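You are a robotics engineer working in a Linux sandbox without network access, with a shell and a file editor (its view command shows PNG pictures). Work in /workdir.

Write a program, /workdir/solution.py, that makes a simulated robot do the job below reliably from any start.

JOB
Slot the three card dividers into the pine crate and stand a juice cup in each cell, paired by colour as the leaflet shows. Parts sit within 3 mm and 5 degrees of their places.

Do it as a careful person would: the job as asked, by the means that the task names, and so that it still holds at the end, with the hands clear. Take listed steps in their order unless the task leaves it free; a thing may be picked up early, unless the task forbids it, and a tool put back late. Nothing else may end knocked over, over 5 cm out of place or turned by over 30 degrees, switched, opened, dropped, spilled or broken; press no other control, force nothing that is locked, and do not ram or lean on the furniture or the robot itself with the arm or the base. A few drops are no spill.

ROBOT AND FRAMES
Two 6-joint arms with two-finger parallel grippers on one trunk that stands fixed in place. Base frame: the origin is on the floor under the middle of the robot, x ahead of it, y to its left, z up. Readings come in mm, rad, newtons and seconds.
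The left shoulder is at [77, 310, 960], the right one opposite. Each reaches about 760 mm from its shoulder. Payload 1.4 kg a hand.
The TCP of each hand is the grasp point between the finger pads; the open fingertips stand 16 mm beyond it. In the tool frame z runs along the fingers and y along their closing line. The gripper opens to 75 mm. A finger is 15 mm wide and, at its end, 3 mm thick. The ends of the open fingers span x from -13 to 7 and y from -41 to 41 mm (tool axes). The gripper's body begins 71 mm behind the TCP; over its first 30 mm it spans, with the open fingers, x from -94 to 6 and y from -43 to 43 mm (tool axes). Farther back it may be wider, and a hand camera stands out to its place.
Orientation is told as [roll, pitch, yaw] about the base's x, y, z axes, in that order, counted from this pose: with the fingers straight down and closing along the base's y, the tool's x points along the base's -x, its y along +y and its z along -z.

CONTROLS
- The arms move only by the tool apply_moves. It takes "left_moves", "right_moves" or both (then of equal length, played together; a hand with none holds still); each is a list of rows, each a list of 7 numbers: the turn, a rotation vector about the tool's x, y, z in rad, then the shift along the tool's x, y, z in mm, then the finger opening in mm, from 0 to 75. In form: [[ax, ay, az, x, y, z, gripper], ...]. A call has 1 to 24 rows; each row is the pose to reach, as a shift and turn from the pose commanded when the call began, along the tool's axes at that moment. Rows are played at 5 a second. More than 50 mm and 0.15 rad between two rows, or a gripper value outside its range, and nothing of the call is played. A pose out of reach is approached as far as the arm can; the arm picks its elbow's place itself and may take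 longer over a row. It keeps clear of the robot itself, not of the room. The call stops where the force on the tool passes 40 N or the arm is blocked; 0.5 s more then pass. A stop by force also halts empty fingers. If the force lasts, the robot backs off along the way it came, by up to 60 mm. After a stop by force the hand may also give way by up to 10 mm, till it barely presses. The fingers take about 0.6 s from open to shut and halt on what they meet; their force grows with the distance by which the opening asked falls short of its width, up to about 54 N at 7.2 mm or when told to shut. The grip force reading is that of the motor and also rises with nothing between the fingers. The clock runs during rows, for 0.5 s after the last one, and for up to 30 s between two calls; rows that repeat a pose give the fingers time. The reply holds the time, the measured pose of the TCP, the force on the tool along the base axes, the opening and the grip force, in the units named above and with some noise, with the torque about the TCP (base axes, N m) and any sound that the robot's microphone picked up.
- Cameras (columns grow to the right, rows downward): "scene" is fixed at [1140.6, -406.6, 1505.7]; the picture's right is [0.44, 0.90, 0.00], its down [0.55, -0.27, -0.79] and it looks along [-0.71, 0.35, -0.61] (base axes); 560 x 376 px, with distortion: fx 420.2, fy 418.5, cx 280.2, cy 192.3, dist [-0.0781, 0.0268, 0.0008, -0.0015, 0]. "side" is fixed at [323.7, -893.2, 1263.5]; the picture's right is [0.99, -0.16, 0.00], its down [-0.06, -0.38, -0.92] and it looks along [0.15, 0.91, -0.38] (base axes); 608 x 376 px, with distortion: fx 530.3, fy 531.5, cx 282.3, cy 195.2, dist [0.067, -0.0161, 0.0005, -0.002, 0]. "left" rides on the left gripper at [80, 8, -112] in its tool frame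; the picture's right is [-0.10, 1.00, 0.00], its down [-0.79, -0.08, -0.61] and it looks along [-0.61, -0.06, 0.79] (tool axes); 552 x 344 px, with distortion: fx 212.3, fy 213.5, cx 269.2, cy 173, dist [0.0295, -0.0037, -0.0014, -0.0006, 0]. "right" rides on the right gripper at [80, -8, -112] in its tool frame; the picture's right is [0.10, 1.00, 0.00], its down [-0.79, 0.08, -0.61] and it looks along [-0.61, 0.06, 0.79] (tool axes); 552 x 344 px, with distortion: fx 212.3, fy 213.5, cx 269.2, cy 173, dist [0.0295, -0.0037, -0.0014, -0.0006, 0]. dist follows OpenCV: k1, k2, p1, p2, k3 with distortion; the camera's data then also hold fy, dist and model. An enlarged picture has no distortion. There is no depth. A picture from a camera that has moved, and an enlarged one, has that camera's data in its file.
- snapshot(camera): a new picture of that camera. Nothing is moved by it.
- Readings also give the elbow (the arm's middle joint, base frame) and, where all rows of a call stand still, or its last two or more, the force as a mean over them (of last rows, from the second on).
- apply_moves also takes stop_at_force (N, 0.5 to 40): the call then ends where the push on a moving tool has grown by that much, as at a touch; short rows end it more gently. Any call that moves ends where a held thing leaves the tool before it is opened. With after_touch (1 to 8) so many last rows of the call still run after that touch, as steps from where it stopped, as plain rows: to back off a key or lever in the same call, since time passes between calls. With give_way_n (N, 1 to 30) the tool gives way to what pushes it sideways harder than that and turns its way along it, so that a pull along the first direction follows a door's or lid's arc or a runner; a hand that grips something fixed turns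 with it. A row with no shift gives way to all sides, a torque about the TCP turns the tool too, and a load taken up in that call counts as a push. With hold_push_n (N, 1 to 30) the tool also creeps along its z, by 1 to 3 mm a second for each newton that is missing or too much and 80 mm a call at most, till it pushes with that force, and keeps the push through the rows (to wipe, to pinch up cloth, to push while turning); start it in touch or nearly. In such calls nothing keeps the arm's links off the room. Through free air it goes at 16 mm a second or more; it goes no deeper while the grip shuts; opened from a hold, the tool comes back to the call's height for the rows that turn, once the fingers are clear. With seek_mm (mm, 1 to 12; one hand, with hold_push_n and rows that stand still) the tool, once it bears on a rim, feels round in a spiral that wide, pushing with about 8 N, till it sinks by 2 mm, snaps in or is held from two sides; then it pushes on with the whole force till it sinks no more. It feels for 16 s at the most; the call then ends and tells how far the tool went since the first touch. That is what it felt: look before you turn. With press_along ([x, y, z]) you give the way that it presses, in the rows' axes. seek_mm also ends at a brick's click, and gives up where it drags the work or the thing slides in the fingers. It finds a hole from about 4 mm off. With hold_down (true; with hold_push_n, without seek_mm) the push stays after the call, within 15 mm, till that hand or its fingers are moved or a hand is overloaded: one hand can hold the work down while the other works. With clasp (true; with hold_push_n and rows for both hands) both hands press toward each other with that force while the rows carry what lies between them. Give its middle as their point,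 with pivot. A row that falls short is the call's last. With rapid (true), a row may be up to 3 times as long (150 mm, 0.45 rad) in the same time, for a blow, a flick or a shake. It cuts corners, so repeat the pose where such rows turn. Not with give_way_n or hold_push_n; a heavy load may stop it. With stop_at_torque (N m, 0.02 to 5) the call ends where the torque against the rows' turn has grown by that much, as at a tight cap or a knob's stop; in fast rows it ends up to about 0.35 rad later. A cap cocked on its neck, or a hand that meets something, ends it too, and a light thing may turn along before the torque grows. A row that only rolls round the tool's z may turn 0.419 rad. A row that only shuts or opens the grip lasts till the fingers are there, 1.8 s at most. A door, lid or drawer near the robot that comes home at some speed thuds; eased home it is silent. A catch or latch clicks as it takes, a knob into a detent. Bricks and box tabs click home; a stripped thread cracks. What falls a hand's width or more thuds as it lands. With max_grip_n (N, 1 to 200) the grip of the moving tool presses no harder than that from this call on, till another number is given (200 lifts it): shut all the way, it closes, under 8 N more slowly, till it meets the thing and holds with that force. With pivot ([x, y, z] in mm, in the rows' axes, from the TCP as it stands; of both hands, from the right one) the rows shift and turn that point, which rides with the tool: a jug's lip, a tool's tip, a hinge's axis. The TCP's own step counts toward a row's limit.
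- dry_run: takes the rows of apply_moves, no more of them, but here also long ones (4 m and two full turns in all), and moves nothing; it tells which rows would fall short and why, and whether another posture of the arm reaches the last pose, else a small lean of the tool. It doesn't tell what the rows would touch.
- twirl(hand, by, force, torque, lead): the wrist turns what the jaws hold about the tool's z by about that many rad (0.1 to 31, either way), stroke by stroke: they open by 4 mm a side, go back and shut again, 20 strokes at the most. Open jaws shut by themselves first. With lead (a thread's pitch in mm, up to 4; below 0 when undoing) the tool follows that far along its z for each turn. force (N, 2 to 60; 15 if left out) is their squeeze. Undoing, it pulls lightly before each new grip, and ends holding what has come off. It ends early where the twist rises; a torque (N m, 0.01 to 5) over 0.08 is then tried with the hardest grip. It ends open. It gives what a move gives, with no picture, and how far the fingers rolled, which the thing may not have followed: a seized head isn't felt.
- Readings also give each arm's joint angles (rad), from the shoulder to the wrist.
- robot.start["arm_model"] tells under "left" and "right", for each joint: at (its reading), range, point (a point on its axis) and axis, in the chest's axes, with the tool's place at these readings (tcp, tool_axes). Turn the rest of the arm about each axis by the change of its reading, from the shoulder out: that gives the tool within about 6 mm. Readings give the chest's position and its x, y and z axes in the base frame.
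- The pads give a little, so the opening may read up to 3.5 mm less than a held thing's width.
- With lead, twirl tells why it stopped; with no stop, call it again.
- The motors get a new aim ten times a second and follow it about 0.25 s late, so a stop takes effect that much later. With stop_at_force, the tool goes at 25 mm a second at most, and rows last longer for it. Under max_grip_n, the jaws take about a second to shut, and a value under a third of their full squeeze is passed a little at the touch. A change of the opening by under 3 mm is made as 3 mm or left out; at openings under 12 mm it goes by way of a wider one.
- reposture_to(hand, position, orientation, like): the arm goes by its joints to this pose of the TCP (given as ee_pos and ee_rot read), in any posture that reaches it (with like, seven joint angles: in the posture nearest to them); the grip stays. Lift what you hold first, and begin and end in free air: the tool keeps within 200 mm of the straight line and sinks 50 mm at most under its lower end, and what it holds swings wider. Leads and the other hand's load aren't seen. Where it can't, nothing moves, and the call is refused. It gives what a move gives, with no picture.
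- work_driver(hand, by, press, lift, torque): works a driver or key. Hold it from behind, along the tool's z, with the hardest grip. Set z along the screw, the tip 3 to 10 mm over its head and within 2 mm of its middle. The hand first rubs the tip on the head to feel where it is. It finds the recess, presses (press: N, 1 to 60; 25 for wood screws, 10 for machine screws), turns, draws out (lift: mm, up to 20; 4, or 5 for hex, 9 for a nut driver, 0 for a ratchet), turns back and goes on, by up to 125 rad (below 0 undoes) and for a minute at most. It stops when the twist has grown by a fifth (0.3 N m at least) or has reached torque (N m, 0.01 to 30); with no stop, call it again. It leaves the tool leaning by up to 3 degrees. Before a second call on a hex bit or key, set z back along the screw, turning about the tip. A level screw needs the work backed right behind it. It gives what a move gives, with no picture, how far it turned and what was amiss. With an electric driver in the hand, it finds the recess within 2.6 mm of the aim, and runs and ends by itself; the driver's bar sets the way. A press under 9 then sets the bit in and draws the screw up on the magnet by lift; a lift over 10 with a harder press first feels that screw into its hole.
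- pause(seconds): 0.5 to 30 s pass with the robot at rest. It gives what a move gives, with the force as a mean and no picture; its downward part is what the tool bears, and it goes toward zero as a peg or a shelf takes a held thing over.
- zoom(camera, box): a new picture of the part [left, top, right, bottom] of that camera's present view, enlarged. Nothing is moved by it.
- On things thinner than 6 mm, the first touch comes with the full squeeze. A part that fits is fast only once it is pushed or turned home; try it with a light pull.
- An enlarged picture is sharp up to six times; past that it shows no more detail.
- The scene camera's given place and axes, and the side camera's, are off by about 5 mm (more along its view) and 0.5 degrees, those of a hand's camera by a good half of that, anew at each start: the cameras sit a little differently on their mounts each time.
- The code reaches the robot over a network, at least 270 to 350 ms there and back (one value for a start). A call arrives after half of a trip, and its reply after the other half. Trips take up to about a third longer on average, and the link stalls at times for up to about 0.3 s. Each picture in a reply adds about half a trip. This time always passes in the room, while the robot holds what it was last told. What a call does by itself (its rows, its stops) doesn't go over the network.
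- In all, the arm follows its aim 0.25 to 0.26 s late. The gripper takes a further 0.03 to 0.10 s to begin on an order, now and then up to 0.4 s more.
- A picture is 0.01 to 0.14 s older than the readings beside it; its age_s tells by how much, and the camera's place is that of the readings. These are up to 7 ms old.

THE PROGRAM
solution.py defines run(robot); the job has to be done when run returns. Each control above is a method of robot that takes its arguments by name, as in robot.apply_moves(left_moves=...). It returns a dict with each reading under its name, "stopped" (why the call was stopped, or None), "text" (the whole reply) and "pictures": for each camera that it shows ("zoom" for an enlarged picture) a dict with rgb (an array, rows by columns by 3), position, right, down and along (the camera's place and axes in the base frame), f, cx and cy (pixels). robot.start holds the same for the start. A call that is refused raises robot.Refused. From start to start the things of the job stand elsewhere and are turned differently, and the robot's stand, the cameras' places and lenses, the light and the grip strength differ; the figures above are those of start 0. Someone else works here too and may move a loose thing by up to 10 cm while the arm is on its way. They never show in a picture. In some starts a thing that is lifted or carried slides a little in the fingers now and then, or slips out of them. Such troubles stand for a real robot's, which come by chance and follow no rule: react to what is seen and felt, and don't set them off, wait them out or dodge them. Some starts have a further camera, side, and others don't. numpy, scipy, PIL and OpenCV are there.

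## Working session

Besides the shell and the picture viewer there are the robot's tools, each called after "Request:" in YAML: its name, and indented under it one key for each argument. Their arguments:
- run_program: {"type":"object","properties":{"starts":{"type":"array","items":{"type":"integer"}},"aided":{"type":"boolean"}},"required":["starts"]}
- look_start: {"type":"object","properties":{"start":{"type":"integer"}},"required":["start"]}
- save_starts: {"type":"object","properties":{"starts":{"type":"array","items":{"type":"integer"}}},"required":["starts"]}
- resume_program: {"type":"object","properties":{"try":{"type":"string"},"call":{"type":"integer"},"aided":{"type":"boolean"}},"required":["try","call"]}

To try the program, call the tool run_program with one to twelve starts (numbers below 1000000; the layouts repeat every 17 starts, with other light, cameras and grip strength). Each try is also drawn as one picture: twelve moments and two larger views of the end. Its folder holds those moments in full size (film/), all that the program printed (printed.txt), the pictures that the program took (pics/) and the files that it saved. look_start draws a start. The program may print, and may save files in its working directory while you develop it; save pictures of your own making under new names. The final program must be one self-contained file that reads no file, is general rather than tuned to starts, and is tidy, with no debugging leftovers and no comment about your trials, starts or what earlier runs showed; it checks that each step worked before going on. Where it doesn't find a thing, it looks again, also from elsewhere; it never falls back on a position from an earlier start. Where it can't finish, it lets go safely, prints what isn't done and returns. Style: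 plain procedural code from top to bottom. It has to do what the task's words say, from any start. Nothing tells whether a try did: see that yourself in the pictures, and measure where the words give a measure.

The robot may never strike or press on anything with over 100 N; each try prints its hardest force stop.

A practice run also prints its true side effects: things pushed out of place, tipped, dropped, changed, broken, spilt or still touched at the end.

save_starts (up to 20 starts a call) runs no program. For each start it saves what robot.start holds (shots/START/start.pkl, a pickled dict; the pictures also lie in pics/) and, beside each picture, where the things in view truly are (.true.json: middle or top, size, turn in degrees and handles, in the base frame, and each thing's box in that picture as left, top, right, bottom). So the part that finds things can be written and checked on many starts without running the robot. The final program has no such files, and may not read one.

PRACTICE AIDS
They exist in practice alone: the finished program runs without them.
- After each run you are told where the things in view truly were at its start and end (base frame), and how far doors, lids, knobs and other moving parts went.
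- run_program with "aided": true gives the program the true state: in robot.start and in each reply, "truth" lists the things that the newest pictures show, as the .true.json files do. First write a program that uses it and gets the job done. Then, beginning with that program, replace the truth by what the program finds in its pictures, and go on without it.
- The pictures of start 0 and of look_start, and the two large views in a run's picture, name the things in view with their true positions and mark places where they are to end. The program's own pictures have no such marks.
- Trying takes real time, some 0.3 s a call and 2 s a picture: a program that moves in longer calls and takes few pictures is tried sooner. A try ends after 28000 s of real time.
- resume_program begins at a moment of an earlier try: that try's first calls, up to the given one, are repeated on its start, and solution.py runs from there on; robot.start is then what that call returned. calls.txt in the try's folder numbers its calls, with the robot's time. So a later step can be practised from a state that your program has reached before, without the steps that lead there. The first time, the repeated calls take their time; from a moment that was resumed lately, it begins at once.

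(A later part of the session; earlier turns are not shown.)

View /workdir/v/a.png

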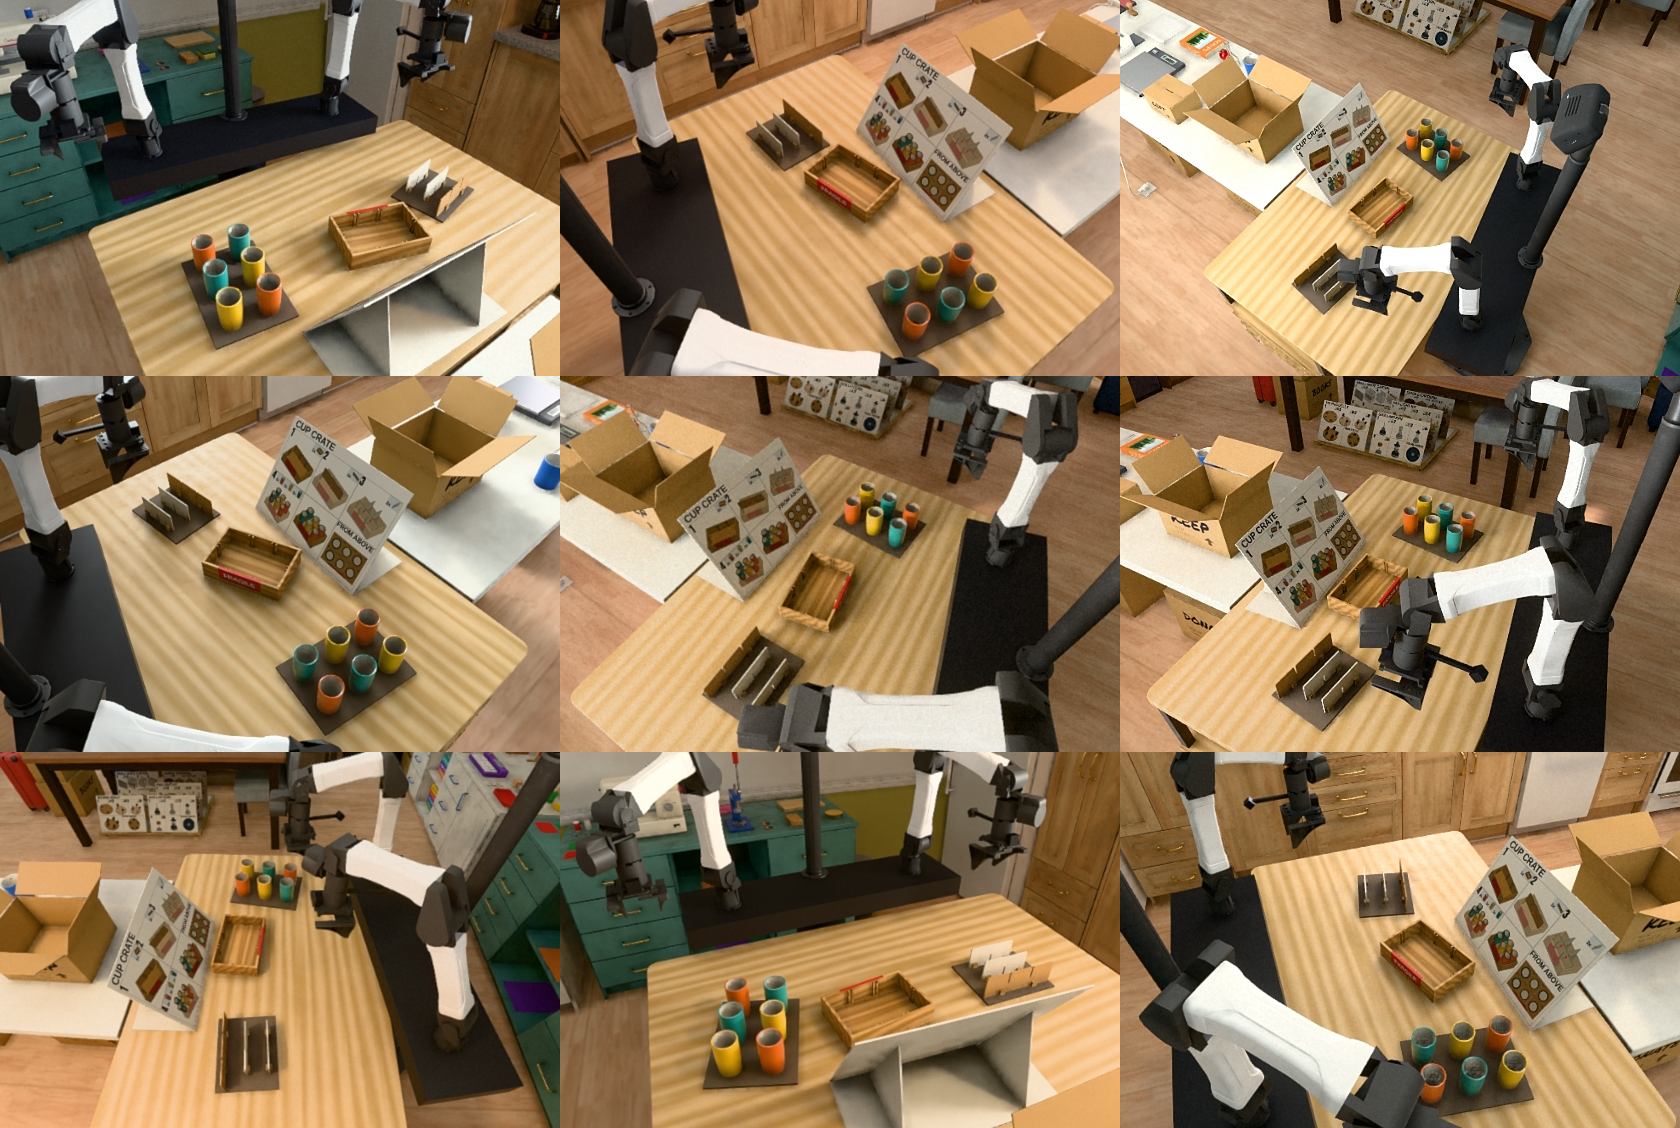

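View /workdir/v/b.png

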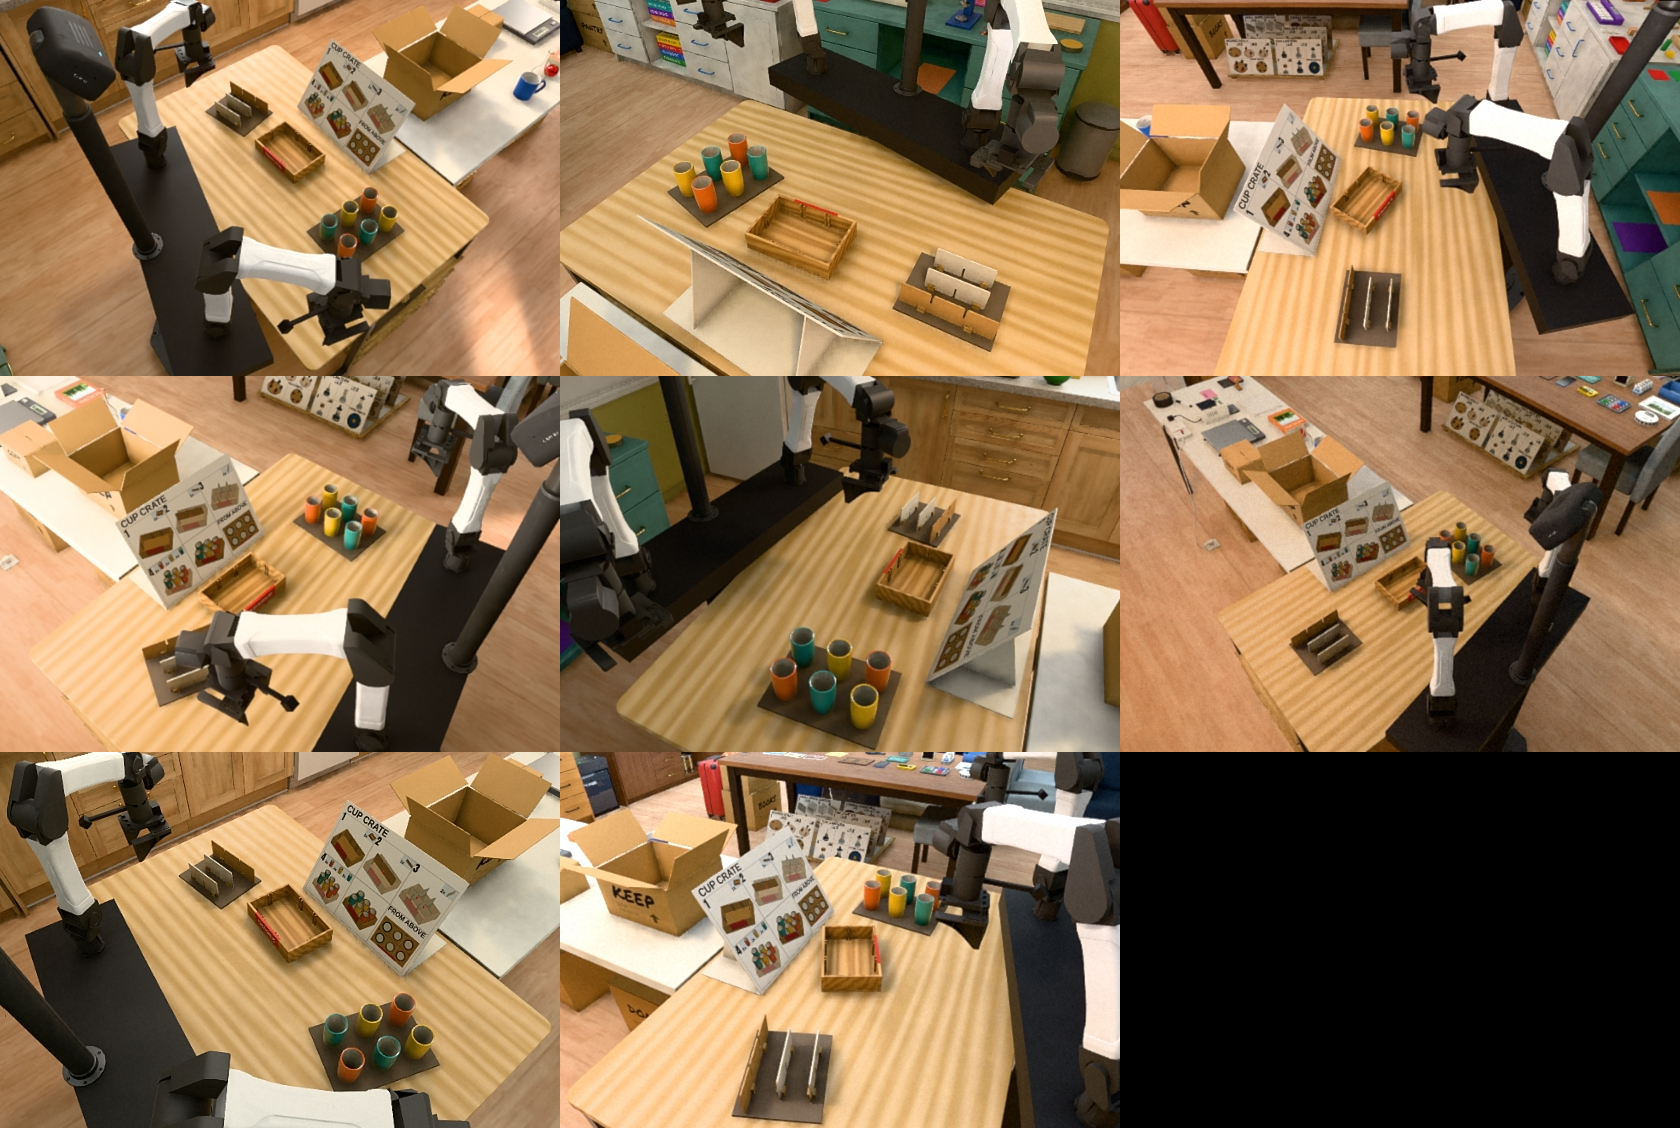

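```bash
cd /workdir; cat > solution.py <<'E'
import numpy as np, cv2
def run(robot):
    T=robot.start['truth']
    print(T)
    def z(cam,box,name):
        r=robot.zoom(camera=cam,box=box)
        p=r['pictures']['zoom']
        print(name,{a:(b if a!='rgb' else b.shape) for a,b in p.items()}, list(r.keys()), r['time'] if 'time' in r else None)
    z('scene',[290,40,480,230],'leaflet')
    z('scene',[330,50,430,150],'leaflet')
    z('scene',[300,100,400,200],'leaflet')
    z('scene',[360,130,460,230],'leaflet')
    z('scene',[380,80,480,180],'leaflet')
    z('scene',[240,120,340,220],'crate')
    z('scene',[170,75,270,165],'div')
    z('scene',[300,230,445,345],'cups')
E
```

```text
(no output)
```

Request:
run_program:
  starts: [15]
  aided: true

```text
start 15: the program ran to its end; ended at 4 s after 8 calls; force stops 0; side effects: none; picture: runs/002_start15/film.png
truly, at the start (base frame, mm): pine cup crate middle [568.0, 177.0, 766.0], turned -89.0 degrees; long divider middle [547.0, 477.0, 777.0], turned -76.0 degrees; short divider middle [430.0, 449.0, 777.0], turned -76.0 degrees; short divider middle [489.0, 463.0, 777.0], turned -76.0 degrees; juice cup middle [527.0, -290.0, 790.0], turned -103.0 degrees; juice cup middle [464.0, -184.0, 790.0], turned -103.0 degrees; juice cup middle [611.0, -310.0, 790.0], turned -103.0 degrees; juice cup middle [548.0, -204.0, 790.0], turned -103.0 degrees; juice cup middle [443.0, -270.0, 790.0], turned -103.0 degrees; juice cup middle [631.0, -224.0, 790.0], turned -103.0 degrees; divider board middle [489.0, 463.0, 751.0], turned -76.0 degrees; cup board middle [537.0, -247.0, 743.0], turned -103.0 degrees
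truly, at the end (base frame, mm): pine cup crate middle [568.0, 177.0, 766.0], turned -89.0 degrees; long divider middle [547.0, 477.0, 777.0], turned -76.0 degrees; short divider middle [430.0, 449.0, 777.0], turned -76.0 degrees; short divider middle [489.0, 463.0, 777.0], turned -76.0 degrees; juice cup middle [527.0, -290.0, 790.0], turned -103.0 degrees; juice cup middle [464.0, -184.0, 790.0], turned -103.0 degrees; juice cup middle [611.0, -310.0, 790.0], turned -103.0 degrees; juice cup middle [548.0, -204.0, 790.0], turned -103.0 degrees; juice cup middle [443.0, -270.0, 790.0], turned -103.0 degrees; juice cup middle [631.0, -224.0, 790.0], turned -103.0 degrees; divider board middle [489.0, 463.0, 751.0], turned -76.0 degrees; cup board middle [537.0, -247.0, 743.0], turned -103.0 degrees
ition': array([ 121.4, -494.6, 1707.2]), 'right': array([ 0.8474, -0.5309,  0.    ]), 'down': array([-0.4187, -0.6684, -0.6147]), 'along': array([ 0.3264,  0.521 , -0.7887]), 'f': 1569.1, 'cx': -89.4, 'cy': 530.5, 'age_s': 0.038, 'rgb': (375, 560, 3)} ['stopped', 'text', '3.64 times; it has an f, cx and cy of its own', 'truth', 'pictures'] None
leaflet {'position': array([ 121.4, -494.6, 1707.2]), 'right': array([ 0.8474, -0.5309,  0.    ]), 'down': array([-0.4187, -0.6684, -0.6147]), 'along': array([ 0.3264,  0.521 , -0.7887]), 'f': 1594.5, 'cx': 18.9, 'cy': 346.6, 'age_s': 0.043, 'rgb': (375, 560, 3)} ['stopped', 'text', '3.70 times; it has an f, cx and cy of its own', 'truth', 'pictures'] None
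leaflet {'position': array([ 121.4, -494.6, 1707.2]), 'right': array([ 0.8474, -0.5309,  0.    ]), 'down': array([-0.4187, -0.6684, -0.6147]), 'along': array([ 0.3264,  0.521 , -0.7887]), 'f': 1585.0, 'cx': -203.8, 'cy': 234.2, 'age_s': 0.048, 'rgb': (375, 560, 3)} ['stopped', 'text', '3.68 times; it has an f, cx and cy of its own', 'truth', 'pictures'] None
leaflet {'position': array([ 121.4, -494.6, 1707.2]), 'right': array([ 0.8474, -0.5309,  0.    ]), 'down': array([-0.4187, -0.6684, -0.6147]), 'along': array([ 0.3264,  0.521 , -0.7887]), 'f': 1569.1, 'cx': -275.4, 'cy': 420.6, 'age_s': 0.043, 'rgb': (375, 560, 3)} ['stopped', 'text', '3.64 times; it has an f, cx and cy of its own', 'truth', 'pictures'] None
crate {'position': array([ 121.4, -494.6, 1707.2]), 'right': array([ 0.8474, -0.5309,  0.    ]), 'down': array([-0.4187, -0.6684, -0.6147]), 'along': array([ 0.3264,  0.521 , -0.7887]), 'f': 1605.4, 'cx': 242.9, 'cy': 271.5, 'age_s': 0.035, 'rgb': (375, 560, 3)} ['stopped', 'text', '3.73 times; it has an f, cx and cy of its own', 'truth', 'pictures'] None
div {'position': array([ 121.4, -494.6, 1707.2]), 'right': array([ 0.8474, -0.5309,  0.    ]), 'down': array([-0.4187, -0.6684, -0.6147]), 'along': array([ 0.3264,  0.521 , -0.7887]), 'f': 1765.6, 'cx': 528.8, 'cy': 487.7, 'age_s': 0.027, 'rgb': (375, 560, 3)} ['stopped', 'text', '4.10 times; it has an f, cx and cy of its own', 'truth', 'pictures'] None
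cups {'position': array([ 121.4, -494.6, 1707.2]), 'right': array([ 0.8474, -0.5309,  0.    ]), 'down': array([-0.4187, -0.6684, -0.6147]), 'along': array([ 0.3264,  0.521 , -0.7887]), 'f': 1363.7, 'cx': -18.2, 'cy': -120.0, 'age_s': 0.032, 'rgb': (375, 560, 3)} ['stopped', 'text', '3.17 times; it has an f, cx and cy of its own', 'truth', 'pictures'] None
```

```bash
cd /workdir; ls -R runs/002_start15; cat runs/002_start15/calls.txt; python3 -c "
import cv2,glob,numpy as np
fs=sorted(glob.glob('runs/002_start15/pics/*zoom*.png'))
ims=[cv2.imread(f) for f in fs]; ims.append(ims[0]*0)
cv2.imwrite('v/a.png',np.vstack([np.hstack(ims[i*3:i*3+3]) for i in range(3)]))
"
```

```text
runs/002_start15:
calls.txt
film
film.png
pics
printed.txt
solution.py

runs/002_start15/film:
00_0s.png
01_0s.png
02_0s.png
03_0s.png
04_0s.png
05_0s.png
06_4s.png
07_4s.png
08_4s.png
09_4s.png
10_4s.png
11_4s.png

runs/002_start15/pics:
000_left.json
000_left.png
000_right.json
000_right.png
000_scene.json
000_scene.png
000_side.json
000_side.png
001_zoom.json
001_zoom.png
002_zoom.json
002_zoom.png
003_zoom.json
003_zoom.png
004_zoom.json
004_zoom.png
005_zoom.json
005_zoom.png
006_zoom.json
006_zoom.png
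007_zoom.json
007_zoom.png
008_zoom.json
008_zoom.png
1 0.2 s zoom
2 0.7 s zoom
3 1.1 s zoom
4 1.6 s zoom
5 2.0 s zoom
6 2.5 s zoom
7 2.9 s zoom
8 3.4 s zoom
```

View /workdir/v/a.png

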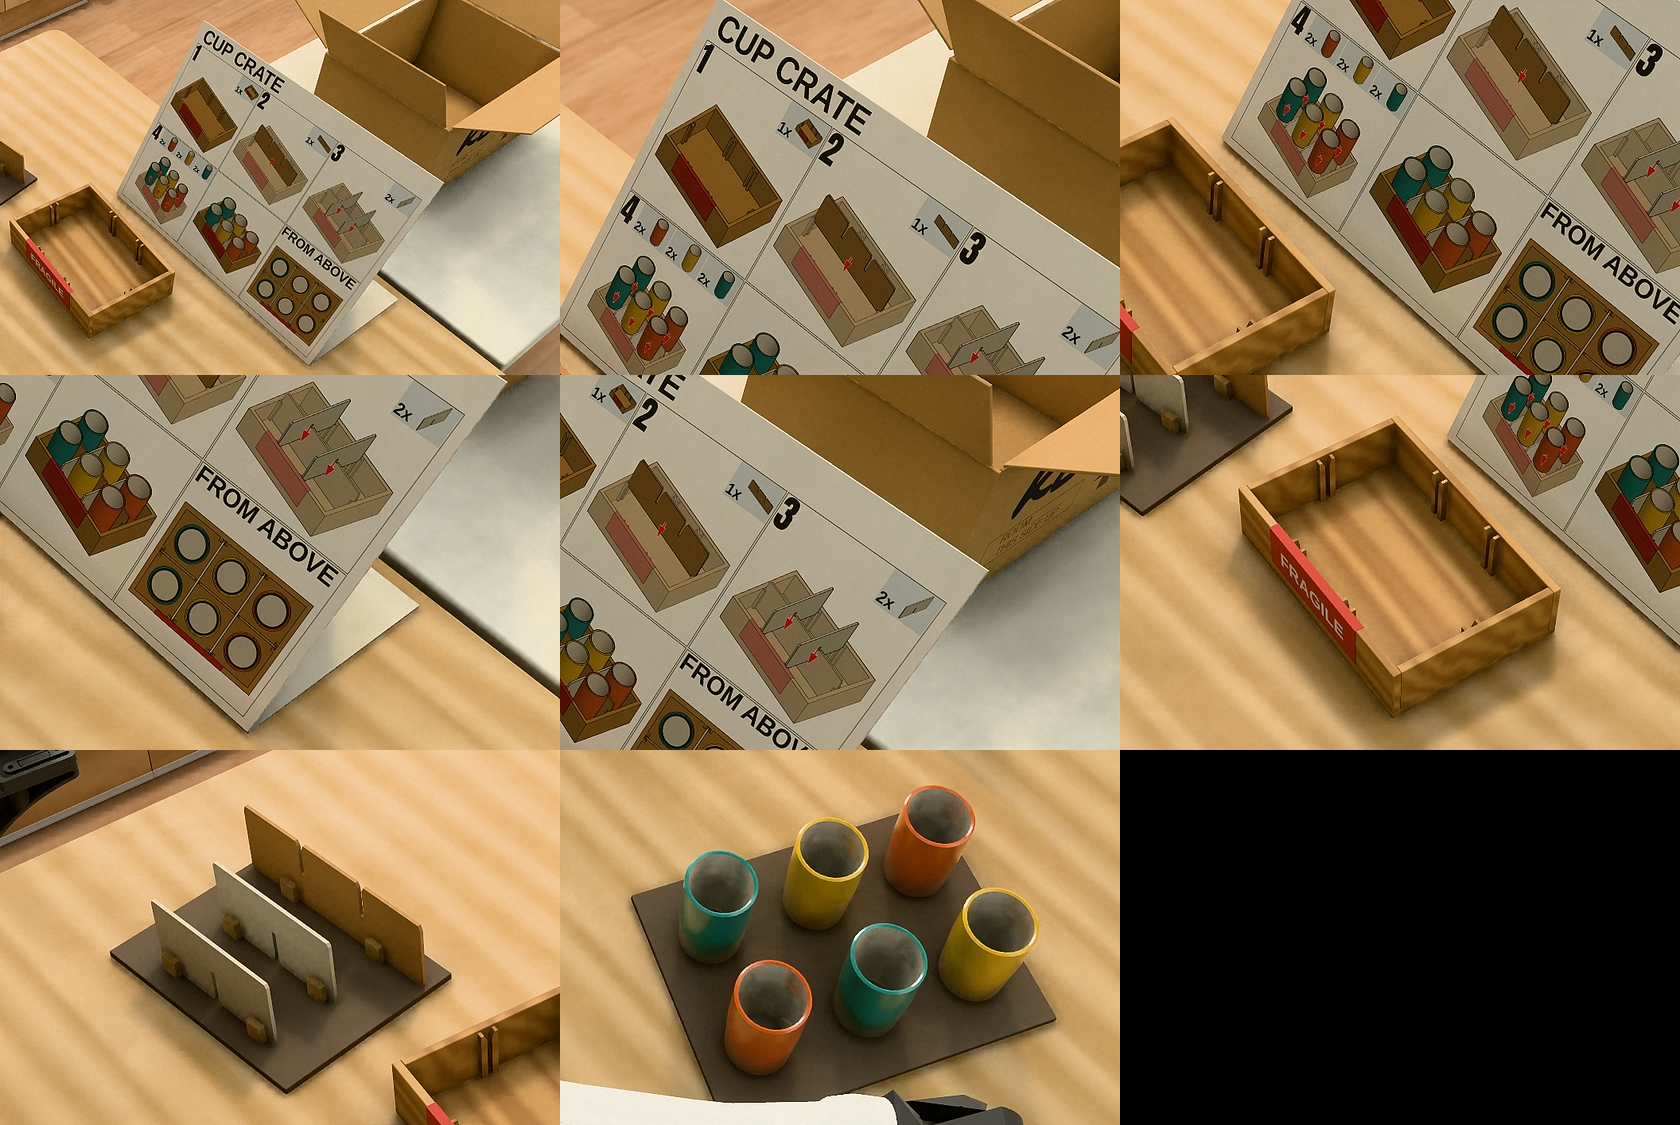

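View /workdir/runs/002_start15/film.png

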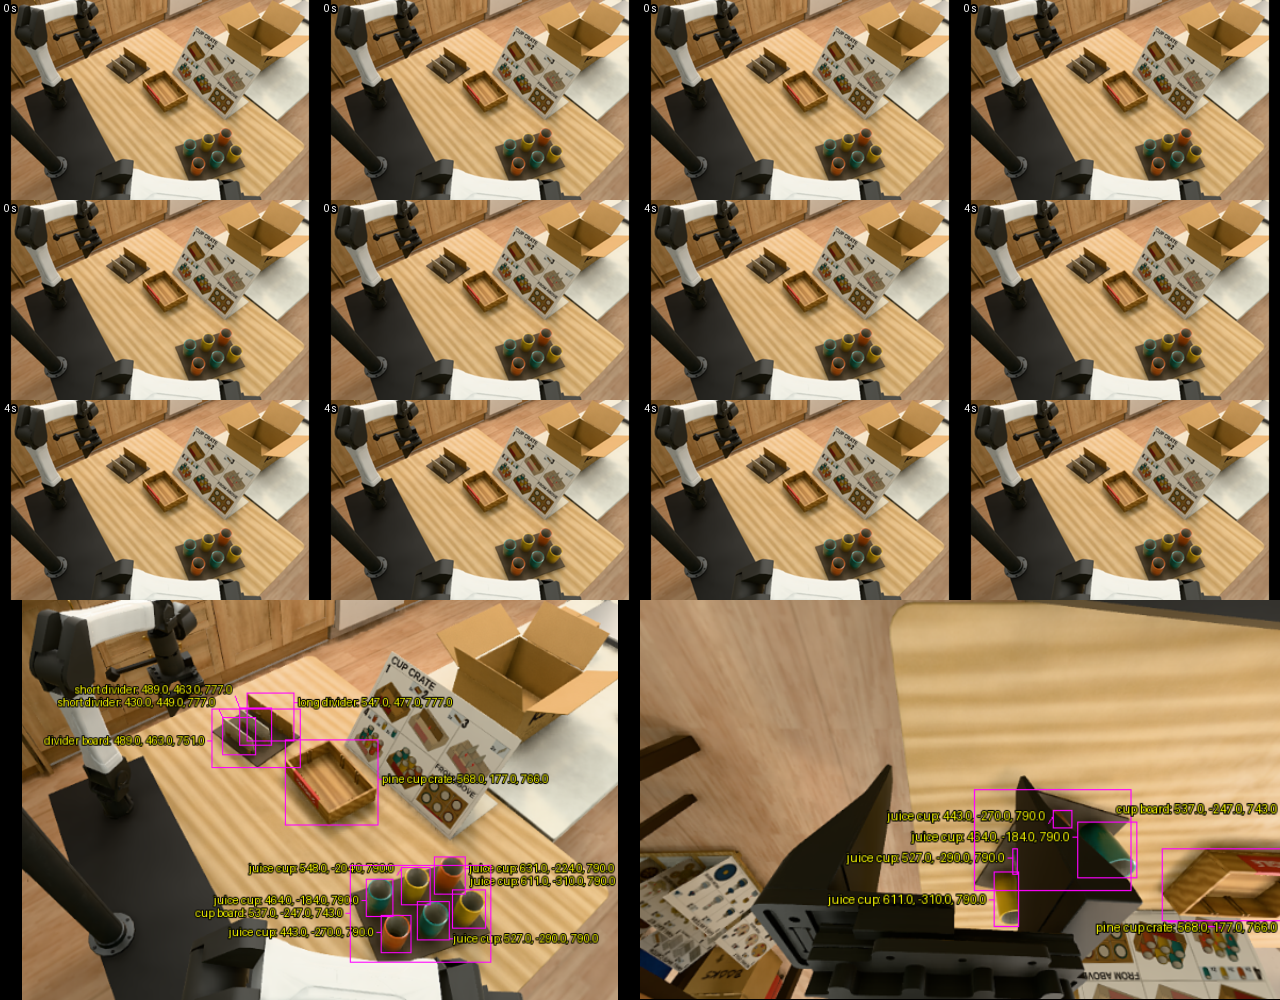

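```bash
cd /workdir; mkdir -p dev; cat > dev/base0.py <<'E'
import numpy as np, cv2, pickle
from scipy.spatial.transform import Rotation as Rot
R0=np.diag([-1.,1.,-1.])
def rotv(v): return Rot.from_rotvec(np.asarray(v,float)).as_matrix()
def Rz(a): return rotv([0,0,a])
def Ry(a): return rotv([0,a,0])
def Rx(a): return rotv([a,0,0])
def rpy2R(r): return Rot.from_euler('xyz',r).as_matrix()@R0
def R2rpy(R): return Rot.from_matrix(R@R0).as_euler('xyz')
def logR(R): return Rot.from_matrix(R).as_rotvec()
def tool(yaw,tilt=0.): return Rz(np.radians(yaw))@Ry(-np.radians(tilt))@R0
class G: pass
S=G()
def init(robot):
    S.r=robot; S.last=dict(robot.start); S.cmd={}; S.grip={'left':75.,'right':75.}; S.log=[]
    for h in ('left','right'): S.cmd[h]=meas(h)
def meas(h): return np.array(S.last[h+'_ee_pos'],float),rpy2R(S.last[h+'_ee_rot'])
def upd(r,tag=''):
    S.last.update(r)
    S.log.append((tag,{k:v for k,v in r.items() if k!='pictures'},{h:(S.cmd[h][0].copy(),S.cmd[h][1].copy()) for h in S.cmd}))
    return r
def rep(h,tag=''):
    p,R=meas(h); pc,Rc=S.cmd[h]
    print(f"{tag:10s} t={S.last['time']:.1f} p={np.round(p,1)} e={np.round(p-pc,1)} er={np.round(np.degrees(logR(R@Rc.T)),1)} F={S.last[h+'_wrist_force']} M={S.last[h+'_moment']} op={S.last[h+'_opening']} g={S.last[h+'_grip_force']} stop={S.last['stopped']}")
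def posture(h,p,R):
    r=S.r.reposture_to(hand=h,position=[float(x) for x in p],orientation=[float(x) for x in R2rpy(R)])
    S.cmd[h]=(np.array(p,float),R); return upd(r,'posture')
def go(h,p,R=None,grip=None,step=35.,rstep=0.12,hold=0,**kw):
    p=np.array(p,float)
    if grip is not None: S.grip[h]=float(grip)
    while True:
        pc,Rc=S.cmd[h]
        if R is None: R=Rc
        d=Rc.T@(p-pc); w=logR(Rc.T@R)
        n=max(1,int(np.ceil(max(np.linalg.norm(d)/step,np.linalg.norm(w)/rstep))))
        m=min(n,24-hold)
        rows=[[*map(float,w*k/n),*map(float,d*k/n),S.grip[h]] for k in range(1,m+1)]
        if m==n: rows+=[rows[-1]]*hold
        r=S.r.apply_moves(**{h+'_moves':rows},**kw)
        S.cmd[h]=(pc+Rc@d*m/n,Rc@rotv(w*m/n)); upd(r,'go')
        if m==n or r['stopped']: return r
def thing(name,T=None):
    return [t for t in (T or S.r.start['truth']) if t['name']==name]
E
cat > dev/e1.py <<'E'
def run(robot):
    init(robot)
    c=thing('pine cup crate')[0]; print(c)
    h='left'
    r=posture(h,[350,300,960],tool(0,0)); print(r['text']); print(list(r['pictures']))
    r=go(h,[500,200,900],tool(0,25)); print(r['text']); print(list(r['pictures'])); rep(h)
    r=robot.snapshot(camera='left'); print(r['text'], r.keys())
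    r=robot.zoom(camera='left',box=[138,0,414,172]); print(r['text'], r.keys())
    r=robot.dry_run(left_moves=[[0,0,0,-100,0,0,75],[0,0,0,-200,0,0,75],[0,0,0,-300,0,0,75]]); print(r)
    r=robot.pause(seconds=1); print(r['text']); upd(r); rep(h)
    p0=S.cmd[h][0].copy()
    for ax in range(3):
        for d in [1,2,3,4,6,8,10,9,8,7,6,4,2,0,-2,0]:
            p=p0.copy(); p[ax]+=d
            go(h,p); rep(h,f'{ax} {d}')
    pickle.dump(S.log,open('log.pkl','wb'))
E
cat dev/base0.py dev/e1.py > solution.py
```

```text
(no output)
```

Request:
run_program:
  starts: [15]
  aided: true

```text
start 15: the program ran to its end; ended at 56 s after 54 calls; force stops 0; side effects: none; picture: runs/003_start15/film.png
truly, at the start (base frame, mm): pine cup crate middle [568.0, 177.0, 766.0], turned -89.0 degrees; long divider middle [547.0, 477.0, 777.0], turned -76.0 degrees; short divider middle [430.0, 449.0, 777.0], turned -76.0 degrees; short divider middle [489.0, 463.0, 777.0], turned -76.0 degrees; juice cup middle [527.0, -290.0, 790.0], turned -103.0 degrees; juice cup middle [464.0, -184.0, 790.0], turned -103.0 degrees; juice cup middle [611.0, -310.0, 790.0], turned -103.0 degrees; juice cup middle [548.0, -204.0, 790.0], turned -103.0 degrees; juice cup middle [443.0, -270.0, 790.0], turned -103.0 degrees; juice cup middle [631.0, -224.0, 790.0], turned -103.0 degrees; divider board middle [489.0, 463.0, 751.0], turned -76.0 degrees; cup board middle [537.0, -247.0, 743.0], turned -103.0 degrees
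truly, at the end (base frame, mm): pine cup crate middle [568.0, 177.0, 766.0], turned -89.0 degrees; long divider middle [547.0, 477.0, 777.0], turned -76.0 degrees; short divider middle [430.0, 449.0, 777.0], turned -76.0 degrees; short divider middle [489.0, 463.0, 777.0], turned -76.0 degrees; juice cup middle [527.0, -290.0, 790.0], turned -103.0 degrees; juice cup middle [464.0, -184.0, 790.0], turned -103.0 degrees; juice cup middle [611.0, -310.0, 790.0], turned -103.0 degrees; juice cup middle [548.0, -204.0, 790.0], turned -103.0 degrees; juice cup middle [443.0, -270.0, 790.0], turned -103.0 degrees; juice cup middle [631.0, -224.0, 790.0], turned -103.0 degrees; divider board middle [489.0, 463.0, 751.0], turned -76.0 degrees; cup crate leaflet middle [803.0, 83.0, 873.0], turned -84.0 degrees; cup board middle [537.0, -247.0, 743.0], turned -103.0 degrees
4] op=75.0 g=0.1 stop=None
1 0        t=39.4 p=[500.2 198.9 901.5] e=[ 0.2 -1.1  1.5] er=[-0.2 -0.1 -0.5] F=[-0.8, -0.5, 0.3] M=[-0.01, 0.04, -0.01] op=75.0 g=0.1 stop=None
2 1        t=40.4 p=[500.2 199.3 901.7] e=[ 0.2 -0.7  0.7] er=[-0.2 -0.1 -0.5] F=[-0.4, -0.7, -0.1] M=[-0.03, -0.01, -0.01] op=75.0 g=0.1 stop=None
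2 2        t=41.4 p=[500.3 199.3 901.7] e=[ 0.3 -0.7 -0.3] er=[-0.2 -0.1 -0.5] F=[-0.1, 1.3, 0.2] M=[-0.03, -0.03, -0.07] op=75.0 g=0.1 stop=None
2 3        t=42.5 p=[500.3 199.  902. ] e=[ 0.3 -1.  -1. ] er=[-0.2 -0.2 -0.5] F=[-1.6, 0.6, -1.3] M=[-0.07, -0.04, -0.02] op=75.0 g=0.1 stop=None
2 4        t=43.5 p=[500.8 199.2 903.1] e=[ 0.8 -0.8 -0.9] er=[-0.2 -0.2 -0.5] F=[-1.1, -0.1, -1.8] M=[-0.03, -0.04, -0.01] op=75.0 g=0.1 stop=None
2 6        t=44.5 p=[500.7 198.4 904.7] e=[ 0.7 -1.6 -1.3] er=[-0.2 -0.2 -0.6] F=[-1.5, -0.1, -1.4] M=[0.01, 0.0, -0.01] op=75.0 g=0.1 stop=None
2 8        t=45.6 p=[500.6 198.9 906. ] e=[ 0.6 -1.1 -2. ] er=[-0.2 -0.1 -0.5] F=[-0.8, -0.4, -0.9] M=[-0.04, -0.04, -0.03] op=75.0 g=0.0 stop=None
2 10       t=46.6 p=[500.6 198.6 907.4] e=[ 0.6 -1.4 -2.6] er=[-0.2 -0.1 -0.6] F=[0.0, 0.3, -1.6] M=[0.0, -0.03, -0.03] op=75.0 g=0.1 stop=None
2 9        t=47.6 p=[500.5 199.2 907.1] e=[ 0.5 -0.8 -1.9] er=[-0.1  0.  -0.4] F=[2.1, -0.1, -0.6] M=[-0.01, 0.0, -0.03] op=75.0 g=0.1 stop=None
2 8        t=48.6 p=[500.2 198.7 907. ] e=[ 0.2 -1.3 -1. ] er=[-0.1  0.1 -0.6] F=[2.8, -1.9, 0.3] M=[-0.01, -0.02, -0.04] op=75.0 g=0.1 stop=None
2 7        t=49.7 p=[499.6 199.2 906.1] e=[-0.4 -0.8 -0.9] er=[-0.1  0.2 -0.6] F=[3.4, -0.2, 0.8] M=[-0.06, 0.04, -0.02] op=75.0 g=0.1 stop=None
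2 6        t=50.7 p=[497.9 199.5 904.2] e=[-2.1 -0.5 -1.8] er=[ 0.   0.5 -0.5] F=[3.3, -1.2, 0.9] M=[-0.01, 0.02, -0.02] op=75.0 g=0.0 stop=None
2 4        t=51.8 p=[498.3 199.8 903.7] e=[-1.7 -0.2 -0.3] er=[ 0.   0.4 -0.5] F=[1.3, 0.0, 1.7] M=[0.01, 0.06, 0.0] op=75.0 g=0.1 stop=None
2 2        t=52.9 p=[498.5 199.2 902.8] e=[-1.5 -0.8  0.8] er=[ 0.   0.4 -0.5] F=[1.6, -1.3, 0.9] M=[-0.02, 0.04, -0.04] op=75.0 g=0.0 stop=None
2 0        t=53.9 p=[498.  199.6 901.1] e=[-2.  -0.4  1.1] er=[ 0.   0.4 -0.5] F=[1.4, 0.7, 1.1] M=[-0.01, 0.05, -0.05] op=75.0 g=0.0 stop=None
2 -2       t=54.9 p=[498.5 198.9 899.6] e=[-1.5 -1.1  1.6] er=[-0.1  0.3 -0.6] F=[-0.1, 0.2, 0.7] M=[-0.02, 0.04, -0.02] op=75.0 g=0.0 stop=None
2 0        t=56.0 p=[498.6 199.1 899.4] e=[-1.4 -0.9 -0.6] er=[-0.1  0.2 -0.6] F=[-0.6, 0.3, -0.3] M=[0.0, -0.03, -0.04] op=75.0 g=0.1 stop=None
```

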